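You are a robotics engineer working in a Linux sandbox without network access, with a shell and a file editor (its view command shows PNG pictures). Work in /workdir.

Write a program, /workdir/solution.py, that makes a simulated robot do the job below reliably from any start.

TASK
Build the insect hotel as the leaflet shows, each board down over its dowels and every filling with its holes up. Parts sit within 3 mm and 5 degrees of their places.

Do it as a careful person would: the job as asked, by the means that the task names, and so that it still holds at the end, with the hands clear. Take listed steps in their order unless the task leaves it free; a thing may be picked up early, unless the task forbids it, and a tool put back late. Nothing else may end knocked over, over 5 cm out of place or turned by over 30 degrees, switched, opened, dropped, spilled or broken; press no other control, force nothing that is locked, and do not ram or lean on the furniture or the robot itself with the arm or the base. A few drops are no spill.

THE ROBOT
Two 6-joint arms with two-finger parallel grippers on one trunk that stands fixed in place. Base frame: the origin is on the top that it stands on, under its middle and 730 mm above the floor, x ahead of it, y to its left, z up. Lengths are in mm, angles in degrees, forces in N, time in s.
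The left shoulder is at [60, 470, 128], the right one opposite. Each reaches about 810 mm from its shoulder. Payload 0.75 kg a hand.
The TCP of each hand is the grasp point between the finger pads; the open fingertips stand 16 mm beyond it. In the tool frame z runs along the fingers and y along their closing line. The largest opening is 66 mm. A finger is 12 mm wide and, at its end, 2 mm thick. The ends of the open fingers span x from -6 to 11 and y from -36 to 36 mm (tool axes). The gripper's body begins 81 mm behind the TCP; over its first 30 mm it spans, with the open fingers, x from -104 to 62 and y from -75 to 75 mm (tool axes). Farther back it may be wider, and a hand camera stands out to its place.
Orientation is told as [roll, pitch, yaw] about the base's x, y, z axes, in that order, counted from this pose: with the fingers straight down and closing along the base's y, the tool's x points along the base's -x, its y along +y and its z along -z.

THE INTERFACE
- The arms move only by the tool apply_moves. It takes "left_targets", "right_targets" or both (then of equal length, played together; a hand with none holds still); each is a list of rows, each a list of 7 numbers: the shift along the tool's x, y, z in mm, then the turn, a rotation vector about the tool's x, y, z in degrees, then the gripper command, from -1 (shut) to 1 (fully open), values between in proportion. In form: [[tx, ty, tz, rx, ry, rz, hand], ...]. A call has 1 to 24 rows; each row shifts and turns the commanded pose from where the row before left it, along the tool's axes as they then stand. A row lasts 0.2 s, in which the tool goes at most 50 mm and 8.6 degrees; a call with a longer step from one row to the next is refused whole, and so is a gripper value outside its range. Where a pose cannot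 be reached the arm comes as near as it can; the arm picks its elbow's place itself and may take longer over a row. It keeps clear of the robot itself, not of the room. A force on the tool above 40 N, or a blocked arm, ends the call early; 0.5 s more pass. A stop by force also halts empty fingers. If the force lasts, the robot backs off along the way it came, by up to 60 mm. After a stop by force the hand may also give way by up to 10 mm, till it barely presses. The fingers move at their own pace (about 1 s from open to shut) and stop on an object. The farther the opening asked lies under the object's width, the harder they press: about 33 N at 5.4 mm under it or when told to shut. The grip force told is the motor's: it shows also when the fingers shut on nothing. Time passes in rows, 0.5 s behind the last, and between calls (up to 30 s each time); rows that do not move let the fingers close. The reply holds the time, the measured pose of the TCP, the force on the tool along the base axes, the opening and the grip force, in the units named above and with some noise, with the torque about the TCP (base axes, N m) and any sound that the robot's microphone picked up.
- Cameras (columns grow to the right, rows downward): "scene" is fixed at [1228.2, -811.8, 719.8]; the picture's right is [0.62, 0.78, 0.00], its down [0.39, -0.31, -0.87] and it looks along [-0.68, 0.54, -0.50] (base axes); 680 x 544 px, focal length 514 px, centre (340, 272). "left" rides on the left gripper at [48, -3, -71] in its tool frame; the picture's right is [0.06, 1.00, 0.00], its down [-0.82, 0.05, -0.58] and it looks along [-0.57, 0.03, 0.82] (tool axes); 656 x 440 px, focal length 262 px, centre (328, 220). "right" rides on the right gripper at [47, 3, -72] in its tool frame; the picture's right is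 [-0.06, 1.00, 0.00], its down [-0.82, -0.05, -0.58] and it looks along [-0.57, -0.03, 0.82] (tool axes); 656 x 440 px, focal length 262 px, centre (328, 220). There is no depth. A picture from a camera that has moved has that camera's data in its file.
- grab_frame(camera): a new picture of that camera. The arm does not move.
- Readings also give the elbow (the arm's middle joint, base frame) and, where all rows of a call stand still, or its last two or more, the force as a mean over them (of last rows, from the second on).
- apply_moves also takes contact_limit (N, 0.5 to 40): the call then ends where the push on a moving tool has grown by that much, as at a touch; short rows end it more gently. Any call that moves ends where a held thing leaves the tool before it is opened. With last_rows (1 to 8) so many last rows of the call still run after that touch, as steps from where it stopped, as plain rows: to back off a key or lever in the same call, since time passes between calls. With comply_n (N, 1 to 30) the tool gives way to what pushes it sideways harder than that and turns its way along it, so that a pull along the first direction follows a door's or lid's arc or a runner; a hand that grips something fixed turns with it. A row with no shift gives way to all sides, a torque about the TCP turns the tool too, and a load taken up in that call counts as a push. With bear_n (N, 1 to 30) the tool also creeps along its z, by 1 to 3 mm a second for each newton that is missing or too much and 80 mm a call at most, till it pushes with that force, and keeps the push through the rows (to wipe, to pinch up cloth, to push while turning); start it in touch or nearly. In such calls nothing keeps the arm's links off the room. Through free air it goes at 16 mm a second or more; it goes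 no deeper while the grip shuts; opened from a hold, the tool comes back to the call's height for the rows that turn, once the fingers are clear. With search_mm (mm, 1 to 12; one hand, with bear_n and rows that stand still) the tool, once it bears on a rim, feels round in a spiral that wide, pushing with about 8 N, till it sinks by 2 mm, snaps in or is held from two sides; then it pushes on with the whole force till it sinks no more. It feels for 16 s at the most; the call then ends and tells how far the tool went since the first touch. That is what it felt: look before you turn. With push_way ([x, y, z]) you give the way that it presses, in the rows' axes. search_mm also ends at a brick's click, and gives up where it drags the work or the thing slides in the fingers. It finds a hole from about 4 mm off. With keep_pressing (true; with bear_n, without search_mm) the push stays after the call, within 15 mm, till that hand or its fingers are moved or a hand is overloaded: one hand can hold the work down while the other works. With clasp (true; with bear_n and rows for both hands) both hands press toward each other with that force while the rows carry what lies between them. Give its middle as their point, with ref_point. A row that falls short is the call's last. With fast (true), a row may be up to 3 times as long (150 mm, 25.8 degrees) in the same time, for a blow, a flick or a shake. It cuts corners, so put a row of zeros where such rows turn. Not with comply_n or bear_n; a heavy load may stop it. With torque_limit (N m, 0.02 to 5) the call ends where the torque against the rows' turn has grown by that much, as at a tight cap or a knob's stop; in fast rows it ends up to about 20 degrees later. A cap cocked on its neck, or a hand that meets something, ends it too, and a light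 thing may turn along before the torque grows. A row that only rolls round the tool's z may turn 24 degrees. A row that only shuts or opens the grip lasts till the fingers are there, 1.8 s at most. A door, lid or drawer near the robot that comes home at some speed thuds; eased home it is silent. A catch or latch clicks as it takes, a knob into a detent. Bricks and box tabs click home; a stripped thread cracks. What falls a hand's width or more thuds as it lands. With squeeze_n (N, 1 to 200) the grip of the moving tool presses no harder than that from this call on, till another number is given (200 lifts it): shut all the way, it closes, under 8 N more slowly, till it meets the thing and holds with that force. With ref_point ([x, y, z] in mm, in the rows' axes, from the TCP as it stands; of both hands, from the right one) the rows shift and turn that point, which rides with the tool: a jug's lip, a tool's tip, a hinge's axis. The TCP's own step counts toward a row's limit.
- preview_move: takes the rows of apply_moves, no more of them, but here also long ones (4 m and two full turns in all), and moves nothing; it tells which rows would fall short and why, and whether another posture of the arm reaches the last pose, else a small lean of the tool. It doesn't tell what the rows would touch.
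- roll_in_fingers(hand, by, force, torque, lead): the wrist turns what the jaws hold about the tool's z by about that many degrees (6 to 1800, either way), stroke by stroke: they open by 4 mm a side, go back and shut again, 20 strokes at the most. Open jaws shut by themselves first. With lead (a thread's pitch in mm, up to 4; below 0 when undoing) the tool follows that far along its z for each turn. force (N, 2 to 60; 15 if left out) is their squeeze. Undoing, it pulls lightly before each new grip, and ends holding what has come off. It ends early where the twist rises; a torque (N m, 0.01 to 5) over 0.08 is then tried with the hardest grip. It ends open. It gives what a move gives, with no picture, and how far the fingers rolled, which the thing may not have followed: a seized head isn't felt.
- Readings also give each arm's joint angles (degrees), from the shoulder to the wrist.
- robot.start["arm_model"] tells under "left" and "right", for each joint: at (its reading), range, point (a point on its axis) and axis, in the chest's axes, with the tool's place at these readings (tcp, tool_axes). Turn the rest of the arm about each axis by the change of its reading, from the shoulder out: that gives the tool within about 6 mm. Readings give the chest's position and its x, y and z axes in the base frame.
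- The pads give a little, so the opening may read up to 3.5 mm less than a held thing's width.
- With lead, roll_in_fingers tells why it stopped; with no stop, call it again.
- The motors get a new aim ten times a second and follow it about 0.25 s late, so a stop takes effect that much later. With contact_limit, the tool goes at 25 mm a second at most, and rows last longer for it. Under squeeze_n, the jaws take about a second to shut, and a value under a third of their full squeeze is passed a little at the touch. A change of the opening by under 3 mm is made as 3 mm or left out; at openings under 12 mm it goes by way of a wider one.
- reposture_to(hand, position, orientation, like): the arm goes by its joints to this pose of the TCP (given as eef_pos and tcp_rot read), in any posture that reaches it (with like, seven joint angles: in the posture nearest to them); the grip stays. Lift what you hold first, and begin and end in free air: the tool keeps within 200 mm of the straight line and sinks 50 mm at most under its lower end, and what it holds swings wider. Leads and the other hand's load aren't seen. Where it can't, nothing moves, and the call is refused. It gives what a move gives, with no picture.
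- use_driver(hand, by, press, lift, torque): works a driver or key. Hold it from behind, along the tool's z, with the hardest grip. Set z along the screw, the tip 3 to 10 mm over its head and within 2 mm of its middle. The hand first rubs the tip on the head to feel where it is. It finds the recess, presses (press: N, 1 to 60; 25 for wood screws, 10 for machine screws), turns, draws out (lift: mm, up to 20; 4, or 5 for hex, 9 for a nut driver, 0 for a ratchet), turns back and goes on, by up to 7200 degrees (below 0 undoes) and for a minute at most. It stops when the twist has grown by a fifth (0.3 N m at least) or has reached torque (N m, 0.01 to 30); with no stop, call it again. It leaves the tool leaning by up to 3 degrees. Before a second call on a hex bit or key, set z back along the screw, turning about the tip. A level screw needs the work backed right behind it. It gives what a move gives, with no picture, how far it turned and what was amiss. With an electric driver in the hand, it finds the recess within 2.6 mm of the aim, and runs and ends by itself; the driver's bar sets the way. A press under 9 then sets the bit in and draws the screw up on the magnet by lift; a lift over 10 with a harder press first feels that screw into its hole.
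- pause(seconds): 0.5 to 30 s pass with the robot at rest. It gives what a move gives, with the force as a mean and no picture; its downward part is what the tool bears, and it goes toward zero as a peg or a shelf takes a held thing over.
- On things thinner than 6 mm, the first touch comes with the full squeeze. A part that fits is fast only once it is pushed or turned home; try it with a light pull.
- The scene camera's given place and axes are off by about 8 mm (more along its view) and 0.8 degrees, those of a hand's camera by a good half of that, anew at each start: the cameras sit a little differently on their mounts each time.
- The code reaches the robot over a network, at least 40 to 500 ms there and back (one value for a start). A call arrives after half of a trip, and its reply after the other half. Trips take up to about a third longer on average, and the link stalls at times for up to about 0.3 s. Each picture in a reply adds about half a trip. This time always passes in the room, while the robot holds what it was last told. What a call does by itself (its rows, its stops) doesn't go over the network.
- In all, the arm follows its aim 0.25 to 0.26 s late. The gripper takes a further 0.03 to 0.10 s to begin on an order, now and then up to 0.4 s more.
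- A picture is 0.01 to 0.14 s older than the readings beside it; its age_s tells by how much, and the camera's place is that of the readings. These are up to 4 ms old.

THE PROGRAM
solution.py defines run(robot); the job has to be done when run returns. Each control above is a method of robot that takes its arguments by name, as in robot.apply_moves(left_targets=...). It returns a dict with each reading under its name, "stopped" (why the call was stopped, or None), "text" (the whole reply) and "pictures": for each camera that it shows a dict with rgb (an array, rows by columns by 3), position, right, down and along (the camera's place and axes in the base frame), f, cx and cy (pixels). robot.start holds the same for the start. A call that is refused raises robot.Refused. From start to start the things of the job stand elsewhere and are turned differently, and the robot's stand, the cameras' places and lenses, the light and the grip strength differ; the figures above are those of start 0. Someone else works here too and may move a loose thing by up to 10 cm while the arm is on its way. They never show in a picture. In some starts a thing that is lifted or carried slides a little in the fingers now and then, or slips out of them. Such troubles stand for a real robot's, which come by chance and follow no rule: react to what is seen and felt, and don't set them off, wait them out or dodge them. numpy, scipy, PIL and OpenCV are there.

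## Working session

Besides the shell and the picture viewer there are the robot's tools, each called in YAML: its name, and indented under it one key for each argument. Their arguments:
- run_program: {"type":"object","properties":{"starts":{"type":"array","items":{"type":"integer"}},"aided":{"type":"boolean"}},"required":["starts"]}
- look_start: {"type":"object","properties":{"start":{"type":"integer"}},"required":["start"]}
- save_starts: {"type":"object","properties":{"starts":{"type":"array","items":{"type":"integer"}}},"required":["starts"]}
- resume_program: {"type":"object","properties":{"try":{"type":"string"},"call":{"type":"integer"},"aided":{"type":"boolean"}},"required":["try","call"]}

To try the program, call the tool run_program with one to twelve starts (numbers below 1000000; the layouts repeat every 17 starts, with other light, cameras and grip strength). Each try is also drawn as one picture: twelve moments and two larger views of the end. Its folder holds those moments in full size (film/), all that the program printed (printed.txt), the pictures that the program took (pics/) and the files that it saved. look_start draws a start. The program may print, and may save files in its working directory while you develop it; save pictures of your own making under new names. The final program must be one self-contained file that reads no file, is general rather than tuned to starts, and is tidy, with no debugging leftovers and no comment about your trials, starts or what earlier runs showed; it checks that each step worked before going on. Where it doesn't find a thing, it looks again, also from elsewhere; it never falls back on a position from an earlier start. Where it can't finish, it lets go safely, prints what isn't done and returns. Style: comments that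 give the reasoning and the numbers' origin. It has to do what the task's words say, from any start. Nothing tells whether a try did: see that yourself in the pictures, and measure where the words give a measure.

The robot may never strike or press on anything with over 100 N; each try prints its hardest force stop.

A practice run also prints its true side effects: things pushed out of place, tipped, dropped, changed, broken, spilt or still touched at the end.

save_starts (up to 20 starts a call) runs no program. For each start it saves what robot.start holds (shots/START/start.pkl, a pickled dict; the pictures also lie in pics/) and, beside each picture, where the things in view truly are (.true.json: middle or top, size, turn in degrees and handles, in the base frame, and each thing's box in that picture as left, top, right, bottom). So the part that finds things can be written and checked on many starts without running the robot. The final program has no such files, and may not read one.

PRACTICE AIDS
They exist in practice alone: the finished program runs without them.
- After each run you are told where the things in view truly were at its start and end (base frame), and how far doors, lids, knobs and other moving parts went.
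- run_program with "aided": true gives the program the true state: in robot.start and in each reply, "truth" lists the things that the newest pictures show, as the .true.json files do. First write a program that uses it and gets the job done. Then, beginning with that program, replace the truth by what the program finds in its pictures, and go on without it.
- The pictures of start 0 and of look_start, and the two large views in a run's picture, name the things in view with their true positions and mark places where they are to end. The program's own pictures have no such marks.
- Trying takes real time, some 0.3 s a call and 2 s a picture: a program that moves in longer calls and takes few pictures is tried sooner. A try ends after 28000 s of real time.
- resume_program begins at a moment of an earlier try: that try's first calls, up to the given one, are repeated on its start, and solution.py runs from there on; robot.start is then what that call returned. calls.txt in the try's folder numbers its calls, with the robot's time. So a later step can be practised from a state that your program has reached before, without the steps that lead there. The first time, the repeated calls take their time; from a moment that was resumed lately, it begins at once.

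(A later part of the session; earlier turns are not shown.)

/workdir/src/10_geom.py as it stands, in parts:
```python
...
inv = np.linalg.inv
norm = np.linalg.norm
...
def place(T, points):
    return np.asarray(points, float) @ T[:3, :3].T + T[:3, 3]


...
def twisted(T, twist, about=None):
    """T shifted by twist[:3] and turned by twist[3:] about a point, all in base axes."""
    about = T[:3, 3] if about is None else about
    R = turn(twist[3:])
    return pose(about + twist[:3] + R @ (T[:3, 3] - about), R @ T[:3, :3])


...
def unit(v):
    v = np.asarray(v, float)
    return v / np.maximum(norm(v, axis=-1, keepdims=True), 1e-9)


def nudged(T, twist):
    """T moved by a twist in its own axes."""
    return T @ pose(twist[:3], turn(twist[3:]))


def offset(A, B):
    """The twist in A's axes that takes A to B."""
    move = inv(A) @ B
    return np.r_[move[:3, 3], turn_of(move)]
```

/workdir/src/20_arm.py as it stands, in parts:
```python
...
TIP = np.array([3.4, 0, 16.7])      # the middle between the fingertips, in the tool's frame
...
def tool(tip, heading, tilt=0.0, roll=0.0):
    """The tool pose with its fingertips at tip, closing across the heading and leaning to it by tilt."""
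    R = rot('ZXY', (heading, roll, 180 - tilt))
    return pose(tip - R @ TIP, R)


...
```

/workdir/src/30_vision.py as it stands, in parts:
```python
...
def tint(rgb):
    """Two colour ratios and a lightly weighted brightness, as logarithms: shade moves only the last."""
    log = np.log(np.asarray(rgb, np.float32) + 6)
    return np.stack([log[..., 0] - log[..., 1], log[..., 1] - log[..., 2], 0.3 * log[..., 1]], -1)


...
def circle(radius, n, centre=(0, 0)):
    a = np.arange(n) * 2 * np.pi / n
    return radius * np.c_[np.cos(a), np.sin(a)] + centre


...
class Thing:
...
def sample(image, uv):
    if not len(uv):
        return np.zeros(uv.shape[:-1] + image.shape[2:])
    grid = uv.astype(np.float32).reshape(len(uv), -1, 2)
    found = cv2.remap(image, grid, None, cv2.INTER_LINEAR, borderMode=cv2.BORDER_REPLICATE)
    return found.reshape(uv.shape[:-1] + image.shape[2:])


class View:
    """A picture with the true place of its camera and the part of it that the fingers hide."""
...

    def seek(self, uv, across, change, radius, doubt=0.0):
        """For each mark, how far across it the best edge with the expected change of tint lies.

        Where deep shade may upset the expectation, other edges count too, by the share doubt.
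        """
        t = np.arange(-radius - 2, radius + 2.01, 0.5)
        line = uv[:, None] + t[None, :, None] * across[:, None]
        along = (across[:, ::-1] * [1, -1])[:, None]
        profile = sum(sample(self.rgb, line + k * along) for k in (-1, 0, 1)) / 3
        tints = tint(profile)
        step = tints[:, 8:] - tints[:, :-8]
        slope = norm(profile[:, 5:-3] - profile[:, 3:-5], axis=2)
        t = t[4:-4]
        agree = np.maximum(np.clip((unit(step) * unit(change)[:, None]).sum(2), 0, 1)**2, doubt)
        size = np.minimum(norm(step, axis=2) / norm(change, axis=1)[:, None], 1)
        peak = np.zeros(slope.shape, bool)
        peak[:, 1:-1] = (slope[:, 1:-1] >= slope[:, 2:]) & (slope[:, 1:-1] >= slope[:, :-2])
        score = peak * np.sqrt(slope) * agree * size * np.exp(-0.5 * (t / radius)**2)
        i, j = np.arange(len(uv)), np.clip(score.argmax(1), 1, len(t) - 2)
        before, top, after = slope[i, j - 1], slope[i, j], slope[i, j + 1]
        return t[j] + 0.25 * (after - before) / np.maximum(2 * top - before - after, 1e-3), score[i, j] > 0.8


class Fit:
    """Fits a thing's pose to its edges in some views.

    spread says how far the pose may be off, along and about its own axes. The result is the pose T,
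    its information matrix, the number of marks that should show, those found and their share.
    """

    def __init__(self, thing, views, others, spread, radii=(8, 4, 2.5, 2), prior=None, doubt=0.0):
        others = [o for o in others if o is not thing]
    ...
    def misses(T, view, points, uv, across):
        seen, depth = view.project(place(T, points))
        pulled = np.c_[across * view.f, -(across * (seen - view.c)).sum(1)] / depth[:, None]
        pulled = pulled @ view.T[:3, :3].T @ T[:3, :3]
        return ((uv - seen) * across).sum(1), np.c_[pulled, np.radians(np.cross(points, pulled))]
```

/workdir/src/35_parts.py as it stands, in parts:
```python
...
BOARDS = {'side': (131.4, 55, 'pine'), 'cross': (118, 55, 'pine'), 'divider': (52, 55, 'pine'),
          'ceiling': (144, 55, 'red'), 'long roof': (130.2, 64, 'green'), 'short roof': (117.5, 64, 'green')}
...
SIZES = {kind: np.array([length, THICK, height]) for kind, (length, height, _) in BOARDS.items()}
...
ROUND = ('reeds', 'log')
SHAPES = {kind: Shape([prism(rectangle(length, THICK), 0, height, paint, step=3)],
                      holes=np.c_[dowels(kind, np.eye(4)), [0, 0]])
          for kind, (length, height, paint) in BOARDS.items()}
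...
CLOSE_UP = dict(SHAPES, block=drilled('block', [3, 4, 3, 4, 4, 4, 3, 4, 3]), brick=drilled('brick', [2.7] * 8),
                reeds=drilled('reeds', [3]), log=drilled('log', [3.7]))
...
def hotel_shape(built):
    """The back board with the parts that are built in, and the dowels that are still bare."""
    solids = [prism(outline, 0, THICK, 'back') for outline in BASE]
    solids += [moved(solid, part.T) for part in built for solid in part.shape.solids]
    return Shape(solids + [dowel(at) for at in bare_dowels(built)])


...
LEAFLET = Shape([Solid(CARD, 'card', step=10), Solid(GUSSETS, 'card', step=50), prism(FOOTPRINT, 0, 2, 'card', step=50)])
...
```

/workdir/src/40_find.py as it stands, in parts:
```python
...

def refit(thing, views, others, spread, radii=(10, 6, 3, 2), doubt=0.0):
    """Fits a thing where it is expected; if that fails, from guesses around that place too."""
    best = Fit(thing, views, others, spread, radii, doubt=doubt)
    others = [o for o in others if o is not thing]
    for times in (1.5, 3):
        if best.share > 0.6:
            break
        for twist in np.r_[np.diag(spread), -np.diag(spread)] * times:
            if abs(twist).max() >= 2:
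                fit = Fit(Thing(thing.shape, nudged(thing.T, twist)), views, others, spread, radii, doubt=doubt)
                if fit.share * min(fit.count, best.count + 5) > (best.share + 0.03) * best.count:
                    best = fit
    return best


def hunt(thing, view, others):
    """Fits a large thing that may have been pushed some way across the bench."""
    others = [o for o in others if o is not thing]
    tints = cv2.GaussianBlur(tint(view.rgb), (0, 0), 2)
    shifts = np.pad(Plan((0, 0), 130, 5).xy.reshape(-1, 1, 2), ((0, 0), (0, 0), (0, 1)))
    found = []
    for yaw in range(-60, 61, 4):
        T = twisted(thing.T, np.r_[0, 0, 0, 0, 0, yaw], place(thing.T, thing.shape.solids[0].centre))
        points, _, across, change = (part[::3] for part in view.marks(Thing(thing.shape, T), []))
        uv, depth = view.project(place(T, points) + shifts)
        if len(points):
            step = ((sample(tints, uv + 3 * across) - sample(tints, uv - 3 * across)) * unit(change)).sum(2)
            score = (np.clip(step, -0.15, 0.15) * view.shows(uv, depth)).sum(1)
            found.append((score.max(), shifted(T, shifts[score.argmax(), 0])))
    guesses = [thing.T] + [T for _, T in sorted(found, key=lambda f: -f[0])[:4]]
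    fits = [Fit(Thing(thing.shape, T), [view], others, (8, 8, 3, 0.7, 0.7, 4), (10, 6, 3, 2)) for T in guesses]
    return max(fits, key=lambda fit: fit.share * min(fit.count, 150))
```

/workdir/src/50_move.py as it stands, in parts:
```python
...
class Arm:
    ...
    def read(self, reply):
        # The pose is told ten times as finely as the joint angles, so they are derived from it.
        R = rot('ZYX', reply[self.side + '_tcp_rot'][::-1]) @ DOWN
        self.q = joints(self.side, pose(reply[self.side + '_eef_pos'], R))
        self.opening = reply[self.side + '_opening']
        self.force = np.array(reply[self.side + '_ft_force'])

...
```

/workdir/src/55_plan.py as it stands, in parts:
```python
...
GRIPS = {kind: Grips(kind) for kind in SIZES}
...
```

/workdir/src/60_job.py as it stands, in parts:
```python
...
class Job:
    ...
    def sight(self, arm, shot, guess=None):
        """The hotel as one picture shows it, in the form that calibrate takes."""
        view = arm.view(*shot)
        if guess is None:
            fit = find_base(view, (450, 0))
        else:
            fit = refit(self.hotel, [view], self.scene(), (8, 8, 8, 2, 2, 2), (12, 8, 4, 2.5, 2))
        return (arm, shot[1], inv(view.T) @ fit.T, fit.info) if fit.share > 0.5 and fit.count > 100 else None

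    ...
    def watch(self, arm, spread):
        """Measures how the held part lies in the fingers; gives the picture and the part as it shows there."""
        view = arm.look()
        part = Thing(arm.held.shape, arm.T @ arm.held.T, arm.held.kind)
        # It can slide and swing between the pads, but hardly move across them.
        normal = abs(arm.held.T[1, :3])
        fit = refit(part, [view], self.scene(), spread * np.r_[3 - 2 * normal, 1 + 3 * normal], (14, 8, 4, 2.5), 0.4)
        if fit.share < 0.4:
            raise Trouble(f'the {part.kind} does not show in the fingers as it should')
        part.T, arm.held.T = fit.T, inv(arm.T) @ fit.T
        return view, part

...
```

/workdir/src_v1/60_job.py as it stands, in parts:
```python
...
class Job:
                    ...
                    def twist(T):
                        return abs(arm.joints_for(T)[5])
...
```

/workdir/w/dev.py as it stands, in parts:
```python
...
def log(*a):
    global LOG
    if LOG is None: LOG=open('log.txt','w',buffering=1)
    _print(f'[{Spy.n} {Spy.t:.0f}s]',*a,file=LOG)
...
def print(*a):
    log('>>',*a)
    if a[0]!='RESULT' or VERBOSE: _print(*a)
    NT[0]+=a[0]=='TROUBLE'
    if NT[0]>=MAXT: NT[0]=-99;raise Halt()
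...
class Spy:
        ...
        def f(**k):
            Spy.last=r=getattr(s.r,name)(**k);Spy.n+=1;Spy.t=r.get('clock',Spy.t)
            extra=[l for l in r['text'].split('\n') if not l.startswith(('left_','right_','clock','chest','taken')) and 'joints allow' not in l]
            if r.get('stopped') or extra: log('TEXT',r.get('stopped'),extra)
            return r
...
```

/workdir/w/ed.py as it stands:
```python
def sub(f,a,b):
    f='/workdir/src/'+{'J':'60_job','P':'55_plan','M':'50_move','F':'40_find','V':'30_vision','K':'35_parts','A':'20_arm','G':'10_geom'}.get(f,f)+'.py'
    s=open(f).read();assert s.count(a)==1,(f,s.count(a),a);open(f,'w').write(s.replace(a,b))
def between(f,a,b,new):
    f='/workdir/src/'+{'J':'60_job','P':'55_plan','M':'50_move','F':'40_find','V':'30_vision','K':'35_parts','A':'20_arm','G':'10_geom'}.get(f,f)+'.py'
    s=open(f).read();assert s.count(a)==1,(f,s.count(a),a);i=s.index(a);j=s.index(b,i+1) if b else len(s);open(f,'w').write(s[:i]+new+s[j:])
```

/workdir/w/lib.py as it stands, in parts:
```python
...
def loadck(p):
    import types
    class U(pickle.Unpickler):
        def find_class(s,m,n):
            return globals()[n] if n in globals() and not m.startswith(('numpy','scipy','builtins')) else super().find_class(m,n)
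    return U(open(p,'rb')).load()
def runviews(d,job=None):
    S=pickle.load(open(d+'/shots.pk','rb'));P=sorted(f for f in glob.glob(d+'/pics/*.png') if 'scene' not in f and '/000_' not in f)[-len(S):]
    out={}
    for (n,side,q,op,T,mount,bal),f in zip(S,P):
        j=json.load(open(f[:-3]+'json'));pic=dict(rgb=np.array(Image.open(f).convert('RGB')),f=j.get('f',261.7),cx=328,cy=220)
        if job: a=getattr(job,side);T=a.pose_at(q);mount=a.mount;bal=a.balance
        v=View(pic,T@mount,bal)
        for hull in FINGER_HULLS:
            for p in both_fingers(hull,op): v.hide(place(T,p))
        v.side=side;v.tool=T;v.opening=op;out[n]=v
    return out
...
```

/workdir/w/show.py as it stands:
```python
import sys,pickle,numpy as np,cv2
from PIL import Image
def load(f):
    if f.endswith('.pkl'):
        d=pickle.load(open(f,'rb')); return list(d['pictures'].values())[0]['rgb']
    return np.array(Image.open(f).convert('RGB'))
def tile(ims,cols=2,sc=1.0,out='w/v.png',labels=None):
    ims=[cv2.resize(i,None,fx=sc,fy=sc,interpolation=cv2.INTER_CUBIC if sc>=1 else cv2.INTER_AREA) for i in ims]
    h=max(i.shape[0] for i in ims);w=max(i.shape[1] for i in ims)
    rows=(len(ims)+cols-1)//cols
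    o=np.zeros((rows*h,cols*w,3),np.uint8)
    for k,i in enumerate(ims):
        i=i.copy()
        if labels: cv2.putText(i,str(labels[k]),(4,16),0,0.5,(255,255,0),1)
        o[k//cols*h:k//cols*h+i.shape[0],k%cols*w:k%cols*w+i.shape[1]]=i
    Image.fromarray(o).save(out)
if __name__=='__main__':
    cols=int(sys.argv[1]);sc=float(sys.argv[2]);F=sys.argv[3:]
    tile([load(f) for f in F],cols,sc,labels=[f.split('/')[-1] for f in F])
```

View /workdir/w/v.png

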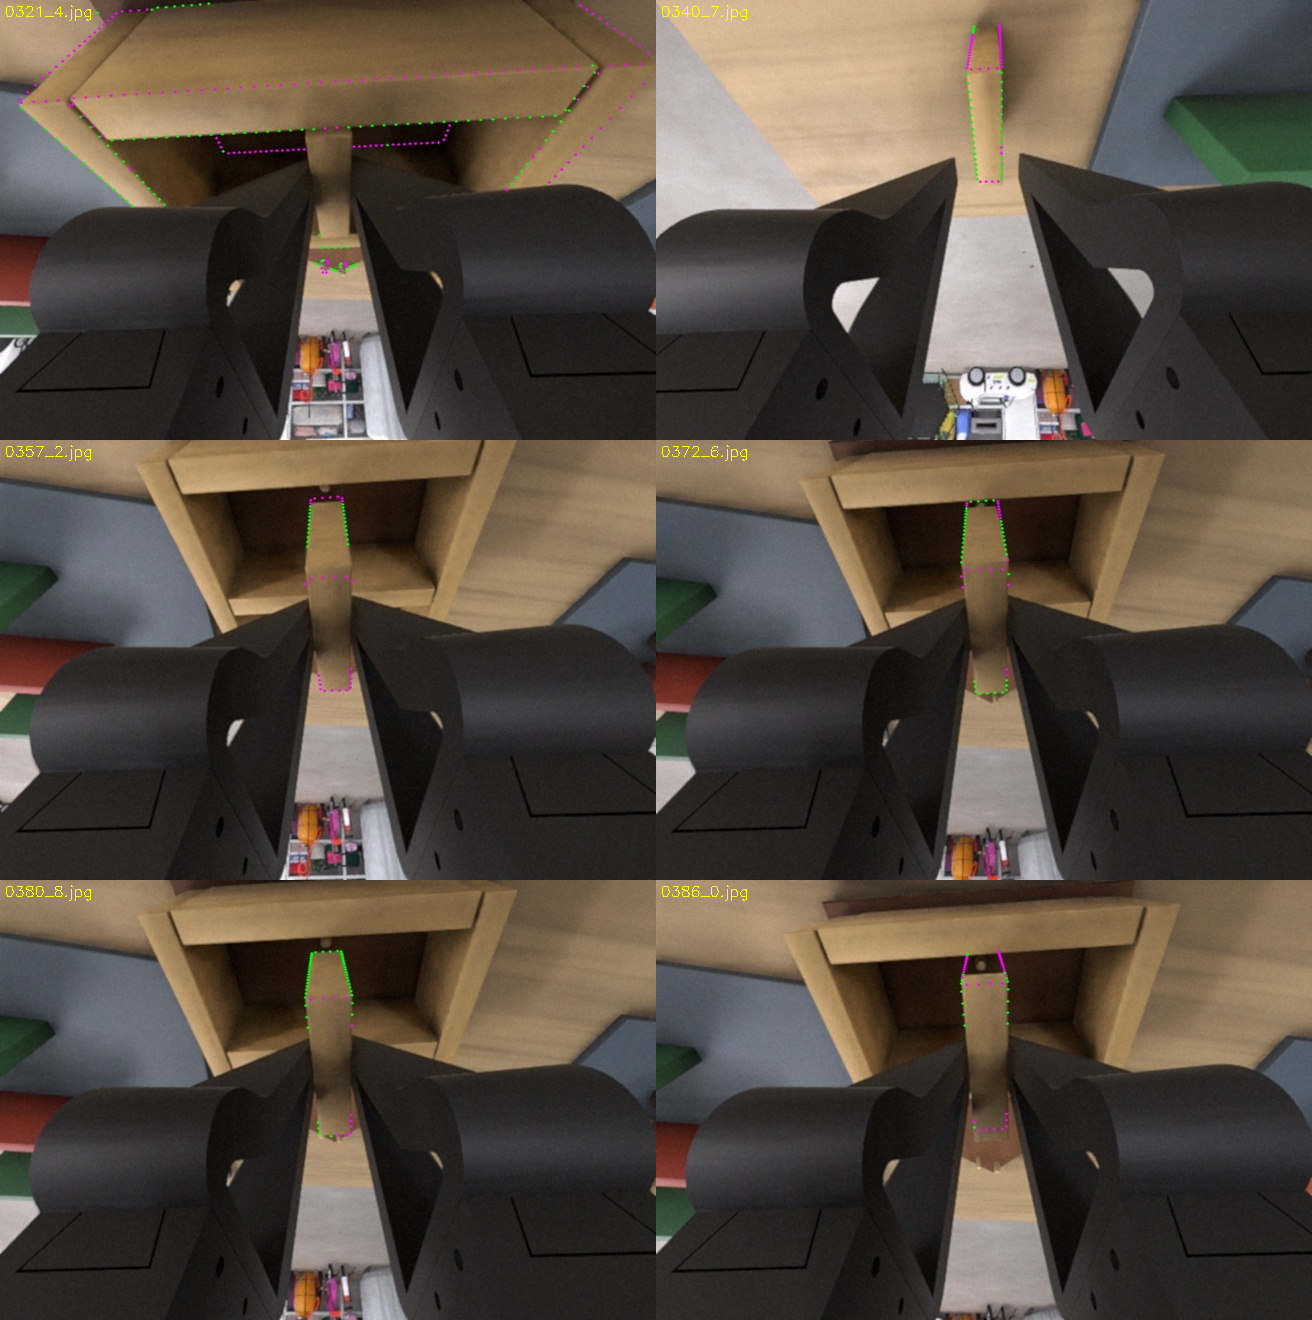

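```bash
cd /workdir; cat > /tmp/z.py <<'E'
exec(open('/workdir/w/lib.py').read())
ims=[];lab=[]
for d,ns in (('runs/026_start0',[305,307,315,317,348,350,357,365,372,380,386,411,420,449,459,461]),('runs/026_start2',[234,236,244,246,279,281,287,289])):
    V=runviews(d)
    for n in ns:
        im=V[n].rgb[30:290,290:370];im=np.clip(im*(230/np.percentile(im,98)),0,255).astype('u1');ims.append(im);lab.append(n)
show.tile(ims,12,1.7,labels=lab)
E
python3 /tmp/z.py
```

```text
(no output)
```

View /workdir/w/v.png

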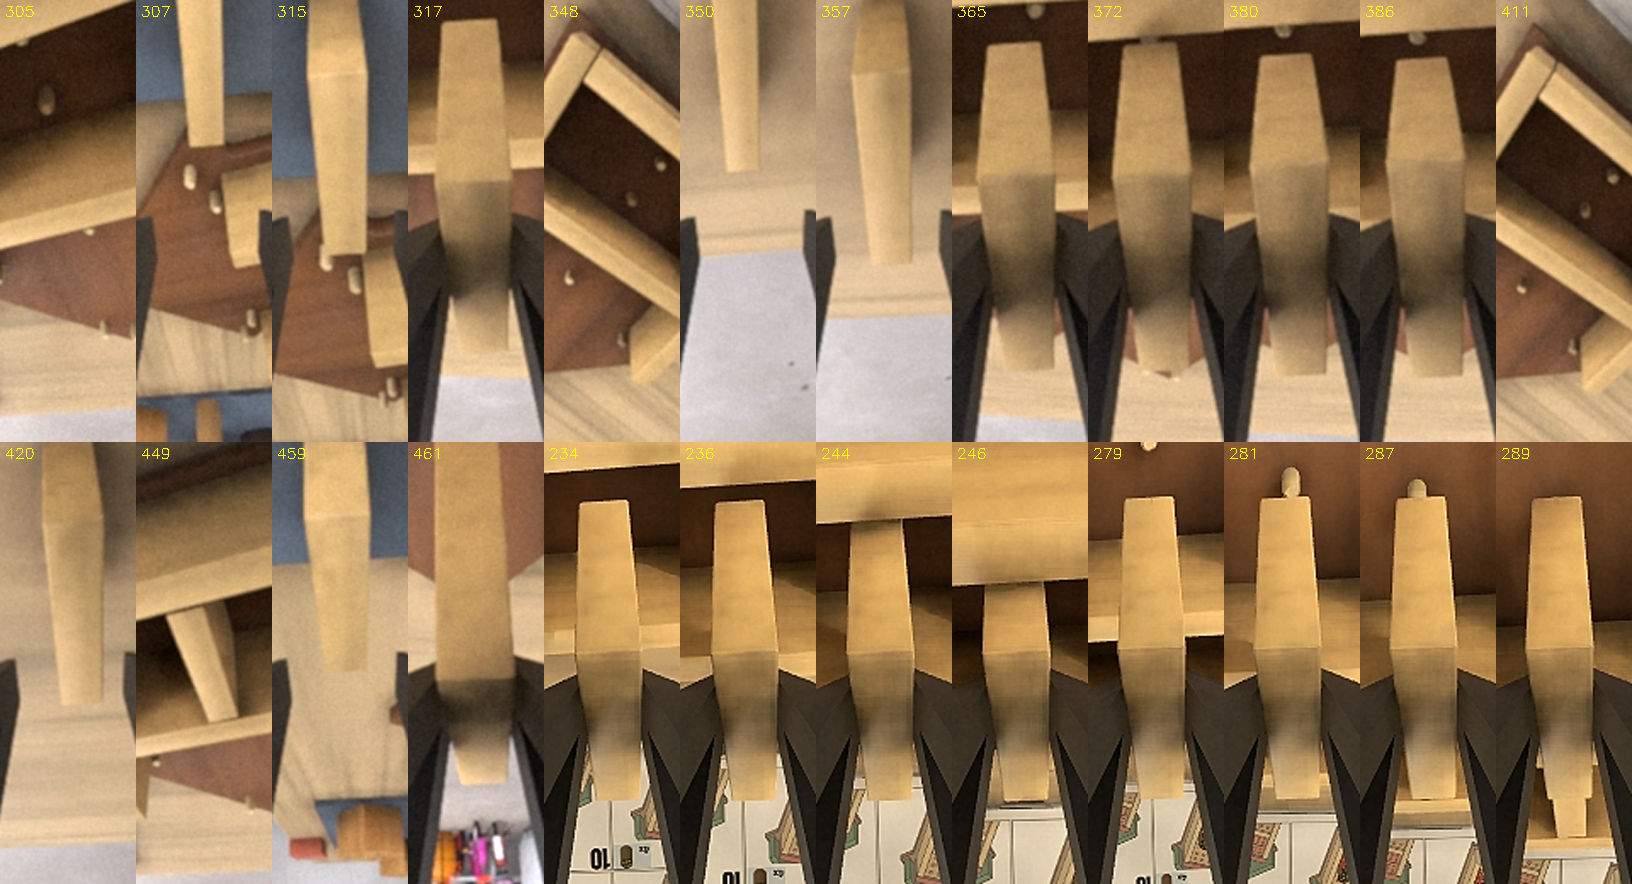

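```bash
cd /workdir; ls runs/026_start0/pics | grep png | head -8; ls runs/026_start0/pics | grep png | tail -4; ls runs/026_start0/pics | grep -c png; ls runs/026_start2/pics | grep -c png; python3 -c "
import pickle
for s in (0,2):
    S=pickle.load(open(f'runs/026_start{s}/shots.pk','rb'));print(len(S),[x[0] for x in S[:8]],[x[0] for x in S[-4:]])"; cat runs/026_start0/pics/001*.json | head -30
```

```text
000_left.png
000_right.png
000_scene.png
004_right.png
009_left.png
012_scene.png
015_left.png
017_left.png
972_left.png
979_left.png
987_left.png
995_left.png
221
202
217 [3, 7, 11, 13, 15, 17, 19, 21] [932, 942, 948, 950]
198 [3, 7, 11, 13, 16, 18, 21, 23] [779, 785, 787, 794]cat: 'runs/026_start0/pics/001*.json': No such file or directory
```

```bash
cd /workdir; python3 - <<'E'
s=open('w/lib.py').read()
s=s.replace("P=sorted(f for f in glob.glob(d+'/pics/*.png') if 'scene' not in f and '/000_' not in f)[-len(S):]","P=sorted((f for f in glob.glob(d+'/pics/*.png') if 'scene' not in f and '/000_' not in f),key=lambda f:int(f.split('/')[-1].split('_')[0]))[-len(S):]")
open('w/lib.py','w').write(s)
E
python3 /tmp/z.py; (python3 w/b0.py /tmp/h0.pk runs/026_start0 > /tmp/b0.txt 2>&1 &)
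```

```text
(no output)
```

View /workdir/w/v.png

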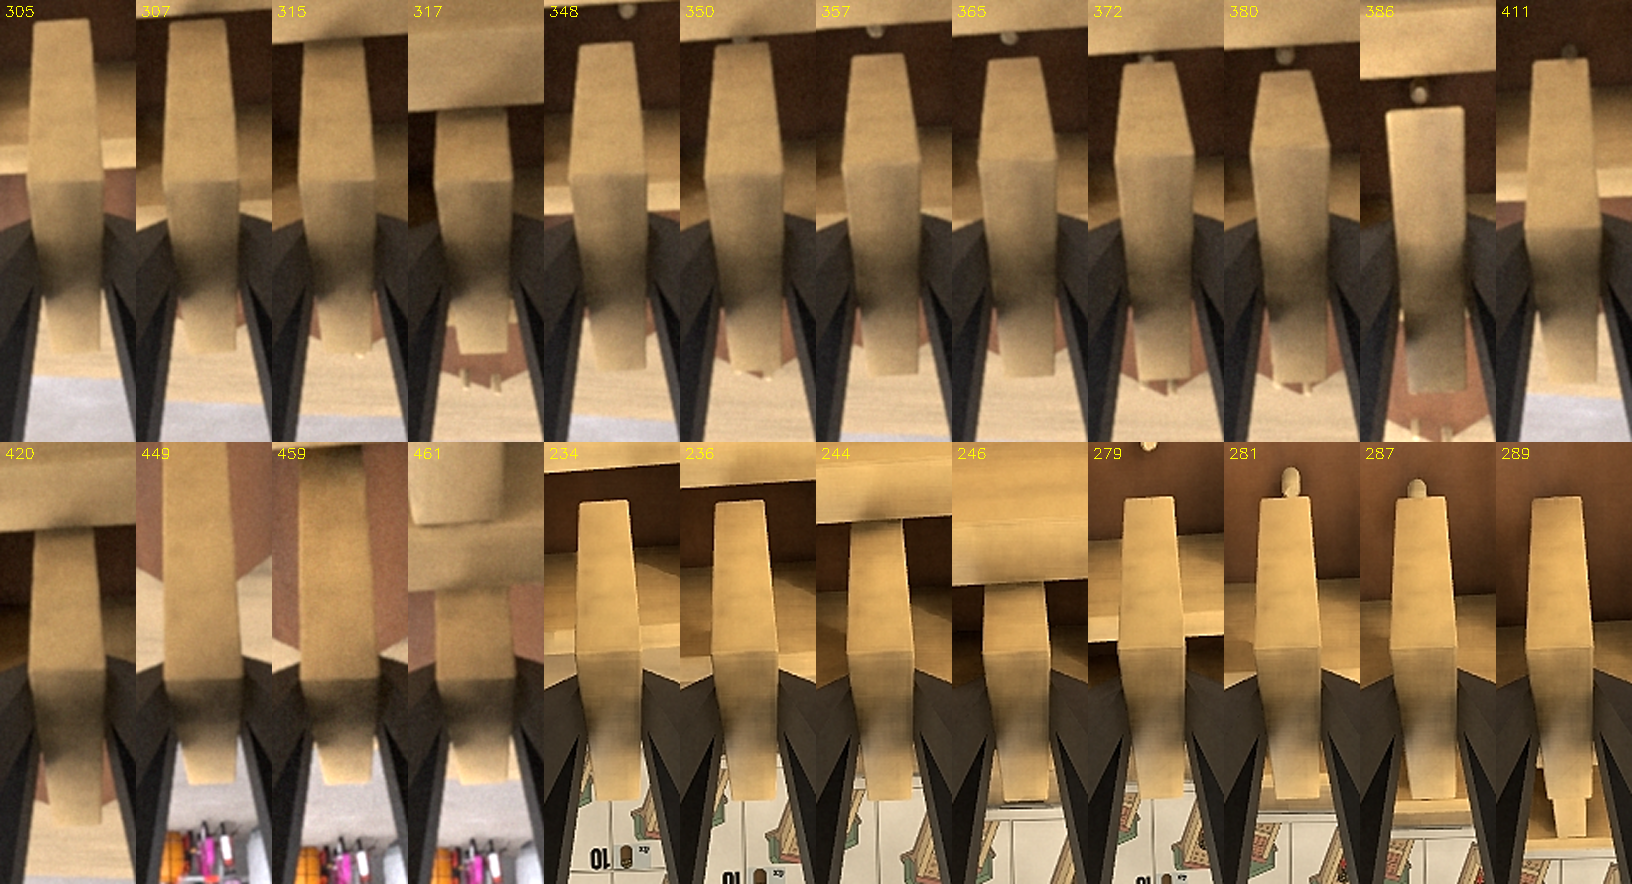

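```bash
cd /workdir; cp -r src src_v2
cat > /tmp/e.py <<'E'
exec(open('/workdir/w/ed.py').read())
between('V','    def seek(self','class Fit:','''    def edges(self, uv, across, change, reach, doubt):
        """The places on a line across each mark, and how well each is an edge with the expected change of tint.

        Where the hand's shade may upset the expectation, any sharp step of brightness counts too, by the share doubt.
        """
        t = np.arange(-reach - 4, reach + 4.01, 0.5)
        line = uv[:, None] + t[None, :, None] * across[:, None]
        along = (across[:, ::-1] * [1, -1])[:, None]
        profile = np.mean([sample(self.rgb, line + k * along) for k in ((-2, -1, 0, 1, 2) if doubt else (-1, 0, 1))], 0)
        tints, light = tint(profile), np.log(profile.sum(2) + 30)
        step = tints[:, 12:-4] - tints[:, 4:-12]
        slope = norm(profile[:, 8:-6] - profile[:, 6:-8], axis=2)
        before, slope, after = slope[:, :-2], slope[:, 1:-1], slope[:, 2:]
        agree = np.clip((unit(step) * unit(change)[:, None]).sum(2), 0, 1)**2
        size = np.minimum(norm(step, axis=2) / norm(change, axis=1)[:, None], 1)
        # A step over 4 px, less the even slope that its surroundings have; wood grain stays under 4 %.
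        sharp = abs(2 * (light[:, 12:-4] - light[:, 4:-12]) - (light[:, 16:] - light[:, :-16]))
        match = np.maximum(agree * size, doubt * np.clip(sharp / 0.04 - 0.5, 0, 1.5))
        places = t[8:-8] + 0.25 * (after - before) / np.maximum(2 * slope - before - after, 1e-3)
        peak = (slope >= before) & (slope >= after)
        return np.where(peak, places, t[8:-8]), peak * np.sqrt(slope) * match

    def seek(self, uv, across, change, radius, doubt=0.0):
        """For each mark, how far across it the best edge lies, and whether that is good enough."""
        places, score = self.edges(uv, across, change, radius, doubt)
        score = score * np.exp(-0.5 * (places / radius)**2)
        best = np.arange(len(uv)), score.argmax(1)
        return places[best], score[best] > 0.8


''')
between('F','def refit(','def hunt(','''def scan(thing, views, others, spread, doubt):
    """The best few of many poses around a thing's own, each drawn to the edges next to it.

    To be quick, the marks are taken to move in proportion to the twist.
    """
    reach, rows = 40, []
    for view in views:
        points, uv, across, change = view.marks(thing, others)
        if len(points):
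            rows.append((Fit.misses(thing.T, view, points, uv, across)[1], *view.edges(uv, across, change, reach, doubt)))
    if not rows:
        return []
    slopes, places, score = map(np.concatenate, zip(*rows))
    marks, random = np.arange(len(slopes)), np.random.default_rng(0)
    twists = random.normal(size=(200, 6)) * random.uniform(0, 3, (200, 1)) * spread
    for radius in (8, 8, 4, 4, 2, 2, 1):
        near = np.arange(-2 * radius, 2 * radius + 1)
        windows = np.lib.stride_tricks.sliding_window_view(np.pad(score, ((0, 0), (2 * radius,) * 2)), len(near), 1)
        windows = windows * np.exp(-0.125 * (near / radius)**2)
        moves = twists @ slopes.T
        at = np.clip(2 * (moves + reach), 0, 4 * reach).round().astype(int)
        found = np.minimum(windows.max(2)[marks, at] / 1.5, 1)
        miss = places[marks, np.clip(at + near[windows.argmax(2)[marks, at]], 0, 4 * reach)] - moves
        weights = found / (1 + (2 * miss / radius)**2)
        pull = np.diag((0.15 * radius / np.array(spread))**2)
        info = np.einsum('kn,nij->kij', weights, slopes[:, :, None] * slopes[:, None], optimize=True) + pull
        twists += np.linalg.solve(info, ((weights * miss) @ slopes - twists @ pull)[..., None])[..., 0]
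    worth, best = weights.sum(1) - surprise(twists, spread), []
    while len(best) < 3 and np.isfinite(worth.max()):
        best.append(twists[worth.argmax()])
        worth[abs((twists - best[-1]) @ slopes.T).max(1) < 4] = -np.inf
    return [nudged(thing.T, twist) for twist in best]


def surprise(twists, spread):
    """How many marks it takes to believe that a thing has moved so."""
    return 1.5 * np.log(1 + np.square(twists / np.array(spread)).sum(-1))


def refit(thing, views, others, spread, doubt=0.0):
    """Fits a thing near to where it is expected, without being caught by the first edges that it meets."""
    others = [o for o in others if o is not thing]
    fits = [Fit(Thing(thing.shape, T), views, others, spread, (4, 2.5, 2), doubt=doubt)
            for T in scan(thing, views, others, spread, doubt) or [thing.T]]
    return max(fits, key=lambda fit: len(fit.found) - 0.4 * fit.count - surprise(offset(thing.T, fit.T), spread))


''')
sub('J',"(8, 8, 8, 2, 2, 2), (12, 8, 4, 2.5, 2))","(8, 8, 8, 2, 2, 2))")
sub('J',"1 + 3 * normal], (14, 8, 4, 2.5), 0.4)","1 + 3 * normal], 0.4)")
E
python3 /tmp/e.py; cat /tmp/b0.txt | tail -3
cat > w/b1.py <<'E'
# held-part benchmark: b1.py SRC  -> consistency within sequences and recovery from perturbed priors
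import sys
src=open('/workdir/w/lib.py').read().replace('/workdir/src/',f'/workdir/{sys.argv[1]}/');exec(src)
OLD=sys.argv[1]=='src_v2';kinds=sys.argv[2].split(',') if len(sys.argv)>2 else None
rng=np.random.default_rng(1);VV={};tot=[];t0=time.time();calls=0
for f in sorted(glob.glob('/tmp/h?.pk')):
  for s in pickle.load(open(f,'rb')):
    if kinds and s['kind'] not in kinds: continue
    V=VV.setdefault(s['d'],None) or runviews(s['d']);VV[s['d']]=V;job=loadck(s['ck']);kind=s['kind'];job.hotel.shape=hotel_shape(job.built);job.leaflet.shape=LEAFLET
    scene=[t for t in job.scene() if t.kind not in SIZES]
    def fit(n,H,hot,k):
        global calls;calls+=1
        v=V[n];job.hotel.T=hot;normal=abs(H[1,:3]);sp=k*np.r_[3-2*normal,1+3*normal];part=Thing(CLOSE_UP[kind],v.tool@H,kind)
        f=refit(part,[v],scene,sp,(14,8,4,2.5),.4) if OLD else refit(part,[v],scene,sp,.4)
        return inv(v.tool)@f.T,f
    H=inv(GRIPS[kind].T[s['g']]);Hs=[];sh=[]
    for i,(n,_,hot,c) in enumerate(s['rows']):
        H,f=fit(n,H,hot,.4 if i else 1);Hs.append(H);sh.append(round(f.share,2))
    foot=SHAPES[kind].foot;mid=np.median([place(H,foot) for H in Hs[:3]],0)
    def err(H):
        if kind in ROUND: return norm((place(H,foot)-mid).mean(0)@Hs[0][:3,:2])
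        return norm((place(H,foot)-mid)@Hs[0][:3,:2],axis=1).max()
    P=[]
    for (n,_,hot,c) in s['rows'][:4]:
        for k in range(3):
            Hp=twisted(Hs[1],np.r_[rng.normal()*1.5,0,rng.normal()*1.5,0,rng.normal()*(5 if kind not in BOARDS or kind=='divider' else 3),0],TIP)
            P.append(err(fit(n,Hp,hot,.4)[0]))
    P=np.array(P);tot.append((max(map(err,Hs)),P))
    print(s['d'][-1],f'{kind:10s}',s['ns'][0],'seq',np.round([err(H) for H in Hs],1),'share',min(sh),'perturbed med %.1f bad %d/%d'%(np.median(P),(P>1.2).sum(),len(P)),flush=True)
P=np.concatenate([t[1] for t in tot]);print('seq max mean %.2f'%np.mean([t[0] for t in tot]),'bad',(P>1.2).mean().round(3),'median',np.median(P).round(2),'s/call',round((time.time()-t0)/calls,2))
E
export OMP_NUM_THREADS=1 OPENBLAS_NUM_THREADS=1; (python3 w/b1.py src_v2 > /tmp/o1.txt 2>&1 &); python3 w/b1.py src > /tmp/o2.txt 2>&1; sleep 5; paste -d'\n' /dev/null; cat /tmp/o2.txt; tail -1 /tmp/o1.txt
```

```text
runs/026_start0 reeds [828, 830]
runs/026_start0 reeds [853, 855]
runs/026_start0 log [879, 881]
0 side       90 seq [0.3 0.3] share 0.97 perturbed med 0.3 bad 0/6
0 side       183 seq [0.4 0.  0.1] share 0.91 perturbed med 0.2 bad 0/9
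0 cross      211 seq [0.  0.  0.2 0.4] share 0.79 perturbed med 0.1 bad 0/12
0 cross      267 seq [0.  0.  0.2 0.2 0.2] share 0.84 perturbed med 0.2 bad 0/12
0 divider    305 seq [1.1 0.7 0.6 0.3] share 0.74 perturbed med 1.0 bad 2/12
0 divider    348 seq [0.1 0.1] share 0.81 perturbed med 1.3 bad 4/6
0 divider    411 seq [0.7 0.1 0.9 1.1 0.8] share 0.75 perturbed med 1.4 bad 8/12
0 divider    449 seq [0.2 0.1 0.4 1.9 0.8] share 0.83 perturbed med 0.8 bad 5/12
0 ceiling    487 seq [0.1 0.  0.3 0.1] share 0.98 perturbed med 0.2 bad 1/12
0 long roof  550 seq [0.2 0.2] share 0.99 perturbed med 0.2 bad 0/6
0 short roof 604 seq [0.1 0.  0.5 0.4 0.7] share 0.95 perturbed med 0.4 bad 0/12
0 block      646 seq [0.1 0.1] share 0.91 perturbed med 0.0 bad 0/6
0 block      672 seq [0. 0.] share 0.85 perturbed med 0.0 bad 0/6
0 brick      696 seq [0.1 0.1] share 0.88 perturbed med 0.2 bad 0/6
0 brick      743 seq [0.3 0.3] share 0.93 perturbed med 0.2 bad 0/6
0 reeds      777 seq [0.1 0.1] share 0.88 perturbed med 0.2 bad 0/6
0 reeds      803 seq [0.1 0.1] share 0.84 perturbed med 0.1 bad 0/6
0 reeds      828 seq [0.9 0.9] share 0.86 perturbed med 1.7 bad 3/6
0 reeds      853 seq [0.6 0.6] share 0.82 perturbed med 1.2 bad 3/6
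0 log        879 seq [0. 0.] share 0.95 perturbed med 0.1 bad 0/6
2 side       59 seq [0. 0. 0.] share 0.95 perturbed med 0.0 bad 0/9
2 side       110 seq [0.  0.2 0.2] share 0.97 perturbed med 0.1 bad 0/9
2 cross      151 seq [0.3 0.  0.2 0.1 1. ] share 0.83 perturbed med 0.2 bad 0/12
2 cross      196 seq [0.  0.  0.1 0.1 0.9] share 0.98 perturbed med 0.1 bad 0/12
2 divider    234 seq [0.1 0.  0.1 0.5] share 0.95 perturbed med 0.5 bad 4/12
2 divider    279 seq [0.2 0.1 0.4 0.4 0.5] share 0.97 perturbed med 0.4 bad 2/12
2 ceiling    314 seq [0.  0.  0.1 0.2] share 0.99 perturbed med 0.1 bad 0/12
2 long roof  358 seq [0.  0.  0.2 0.2 0.5] share 0.99 perturbed med 0.1 bad 0/12
2 short roof 395 seq [0.  0.  0.2 0.3] share 1.0 perturbed med 0.2 bad 0/12
2 block      483 seq [0.1 0.1] share 0.93 perturbed med 0.1 bad 0/6
2 block      513 seq [0.2 0.2] share 0.96 perturbed med 0.1 bad 0/6
2 brick      539 seq [0.1 0.1] share 0.9 perturbed med 0.1 bad 0/6
2 brick      568 seq [0.5 0.5] share 0.82 perturbed med 1.1 bad 3/6
2 reeds      641 seq [0.1 0.1] share 0.89 perturbed med 0.0 bad 0/6
2 reeds      667 seq [0.1 0.1] share 0.9 perturbed med 0.1 bad 0/6
2 reeds      704 seq [0.3 0.3] share 0.9 perturbed med 0.6 bad 1/6
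2 reeds      740 seq [0.4 0.4] share 0.96 perturbed med 0.4 bad 2/6
2 log        767 seq [0.1 0.  0.1] share 0.98 perturbed med 0.1 bad 0/9
seq max mean 0.40 bad 0.117 median 0.18 s/call 0.43
2 reeds      641 seq [0.1 0.1] share 0.85 perturbed med 0.2 bad 1/6
```

```bash
sleep 20; grep -E "divider|reeds|brick|seq max" /tmp/o1.txt
```

```text
0 divider    305 seq [0.2 0.  0.8 0.9] share 0.72 perturbed med 1.4 bad 7/12
0 divider    348 seq [0.2 0.2] share 0.81 perturbed med 1.2 bad 3/6
0 divider    411 seq [0.1 0.1 1.  0.9 1.2] share 0.74 perturbed med 1.7 bad 9/12
0 divider    449 seq [0.1 0.1 0.1 0.7 2.1] share 0.53 perturbed med 1.0 bad 6/12
0 brick      696 seq [0.1 0.1] share 0.86 perturbed med 0.1 bad 1/6
0 brick      743 seq [0.1 0.1] share 0.9 perturbed med 0.2 bad 0/6
0 reeds      777 seq [0.1 0.1] share 0.77 perturbed med 0.2 bad 1/6
0 reeds      803 seq [0. 0.] share 0.71 perturbed med 0.1 bad 0/6
0 reeds      828 seq [0.2 0.2] share 0.65 perturbed med 0.8 bad 3/6
0 reeds      853 seq [0.1 0.1] share 0.76 perturbed med 0.6 bad 1/6
2 divider    234 seq [0.1 0.  0.1 0.1] share 0.92 perturbed med 1.0 bad 4/12
2 divider    279 seq [0.1 0.1 0.2 0.1 0.2] share 0.94 perturbed med 1.4 bad 8/12
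2 brick      539 seq [0. 0.] share 0.85 perturbed med 0.1 bad 0/6
2 brick      568 seq [0.2 0.2] share 0.8 perturbed med 1.5 bad 4/6
2 reeds      641 seq [0.1 0.1] share 0.85 perturbed med 0.2 bad 1/6
```

```bash
cd /workdir; cat > /tmp/z.py <<'E'
exec(open('/workdir/w/lib.py').read())
ims=[];lab=[]
for f in sorted(glob.glob('/tmp/h?.pk')):
  for s in pickle.load(open(f,'rb')):
    if s['kind']!='divider' and s['ns'][0] not in (828,568): continue
    V=runviews(s['d']);job=loadck(s['ck']);kind=s['kind'];job.hotel.shape=hotel_shape(job.built);job.leaflet.shape=LEAFLET
    scene=[t for t in job.scene() if t.kind not in SIZES];H0=inv(GRIPS[kind].T[s['g']])
    for n,H,hot,c in s['rows']:
        v=V[n];job.hotel.T=hot;normal=abs(H[1,:3]);sp=np.r_[3-2*normal,1+3*normal]*np.r_[2-1.6*normal,.4+1.6*normal]
        f=refit(Thing(CLOSE_UP[kind],v.tool@H,kind),[v],scene,sp,.4);C=inv(f.info+np.diag(1/sp**2))
        print(s['d'][-1],kind,n,offset(H0,inv(v.tool)@f.T),'sig',np.sqrt(np.diag(C)),f.count,round(f.share,2))
        if n in (305,307,411,413,420,449,459,461,828,830,568,570):
            w=copy=View(dict(rgb=cv2.resize(v.rgb,None,fx=3,fy=3),f=v.f*3,cx=328*3,cy=220*3),v.T)
            P,uv,ac,ch=v.marks(Thing(CLOSE_UP[kind],f.T),scene);d,ok=v.seek(uv,ac,ch,2,.4);im=np.clip(w.rgb*1.3,0,255).astype('u1')
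            for u,g in zip(uv,ok&(abs(d)<1)): cv2.circle(im,tuple(((u*3+1)*16).round().astype(int)),24,(0,255,0) if g else (255,0,255),-1,cv2.LINE_AA,4)
            ims.append(im[0:850,860:1120]);lab.append(n)
show.tile(ims,6,.85,labels=lab)
E
python3 /tmp/z.py
```

```text
0 divider 305 [-1.16  0.26  0.06  0.4   0.9  -0.16] sig [0.17 0.11 0.32 0.12 0.17 0.16] 41 0.78
0 divider 307 [-2.65  0.31  0.31  0.43  1.9  -0.05] sig [0.16 0.12 0.3  0.15 0.17 0.18] 44 0.84
0 divider 315 [-3.21  0.1  -1.43  0.42  3.23 -0.39] sig [0.59 0.14 0.65 0.17 0.73 0.16] 38 0.82
0 divider 317 [-2.11  0.13  0.66  0.48  1.33 -0.48] sig [0.57 0.23 0.31 0.26 0.32 0.16] 28 0.93
0 divider 348 [-0.1   0.27  3.41  0.48 -0.32  0.14] sig [0.15 0.12 0.24 0.16 0.16 0.18] 43 0.86
0 divider 350 [-1.37  0.04  3.18  0.4   1.01 -0.31] sig [0.17 0.12 0.34 0.13 0.21 0.15] 54 0.83
0 divider 411 [ 3.96  0.5   6.09  0.77  2.74 -0.05] sig [0.18 0.13 0.22 0.17 0.21 0.2 ] 38 0.79
0 divider 413 [ 4.96  0.53  5.18  0.8  -0.32  0.07] sig [0.18 0.16 0.25 0.23 0.17 0.25] 40 0.88
0 divider 420 [ 4.19  0.35  5.97  0.59 -1.13 -0.03] sig [0.45 0.17 0.28 0.22 0.32 0.19] 36 0.75
0 divider 422 [ 3.96  0.31  6.07  0.65  0.03 -0.19] sig [0.7  0.25 0.35 0.29 0.34 0.16] 24 1.0
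0 divider 429 [ 6.29  0.37  6.12  0.58 -1.43  0.01] sig [5.1  0.28 0.97 0.3  3.26 0.4 ] 11 1.0
0 divider 449 [-1.29  0.01  1.72  0.04 -0.1   0.11] sig [0.15 0.1  0.14 0.13 0.16 0.14] 49 1.0
0 divider 451 [-1.91  0.18  2.14  0.34  1.14  0.31] sig [0.18 0.1  0.16 0.13 0.21 0.14] 49 0.96
0 divider 459 [-0.81  0.19  1.61  0.37 -0.32  0.3 ] sig [0.43 0.12 0.18 0.15 0.23 0.14] 44 0.93
0 divider 461 [-2.63 -0.13  2.92  0.07  4.16  0.43] sig [0.73 0.25 0.21 0.3  0.27 0.16] 23 0.96
0 divider 468 [-3.14  0.09  2.17  0.21  0.44  0.27] sig [2.09 0.29 0.69 0.31 0.56 0.38] 13 0.92
0 reeds 828 [-0.23  0.11  3.76 -0.05  0.15  0.22] sig [0.29 0.18 0.2  0.24 0.32 0.41] 43 0.88
0 reeds 830 [-1.6   0.87  1.96  1.67  2.87 -0.17] sig [0.26 0.16 0.25 0.27 0.31 0.41] 40 0.88
2 divider 234 [ 0.37 -0.39  0.99 -0.15 -0.1  -0.33] sig [0.19 0.12 0.24 0.14 0.16 0.19] 37 0.92
2 divider 236 [ 0.37 -0.38  0.96 -0.32 -0.05 -0.26] sig [0.19 0.15 0.24 0.24 0.16 0.23] 34 1.0
2 divider 244 [ 0.36 -0.31  0.94 -0.25 -0.04 -0.26] sig [0.55 0.15 0.33 0.19 0.29 0.18] 33 1.0
2 divider 246 [ 0.36 -0.09  1.01 -0.25 -0.15  0.32] sig [0.75 0.23 0.41 0.26 0.36 0.18] 24 0.96
2 divider 279 [-0.63  0.22  0.81  0.32  1.05  0.2 ] sig [0.19 0.12 0.23 0.13 0.18 0.2 ] 39 0.95
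2 divider 281 [-0.4   0.1   0.85  0.21 -0.19 -0.02] sig [0.19 0.13 0.23 0.17 0.17 0.21] 42 0.95
2 divider 287 [-0.4   0.09  0.64  0.13 -0.03  0.02] sig [0.23 0.13 0.29 0.17 0.18 0.19] 43 0.93
2 divider 289 [-0.4   0.12  0.83  0.21 -0.13  0.08] sig [0.2  0.11 0.36 0.13 0.21 0.16] 48 0.98
2 divider 296 [-0.44  0.02  0.81  0.13 -0.11  0.01] sig [0.22 0.14 0.54 0.12 0.26 0.26] 47 1.0
2 brick 568 [ 0.29  0.47 -0.07  1.87 -0.22  1.  ] sig [0.08 0.14 0.06 0.18 0.15 0.28] 92 0.83
2 brick 570 [ 0.13  0.16 -0.06  1.72  0.01 -0.12] sig [0.08 0.14 0.07 0.18 0.16 0.29] 77 0.97
```

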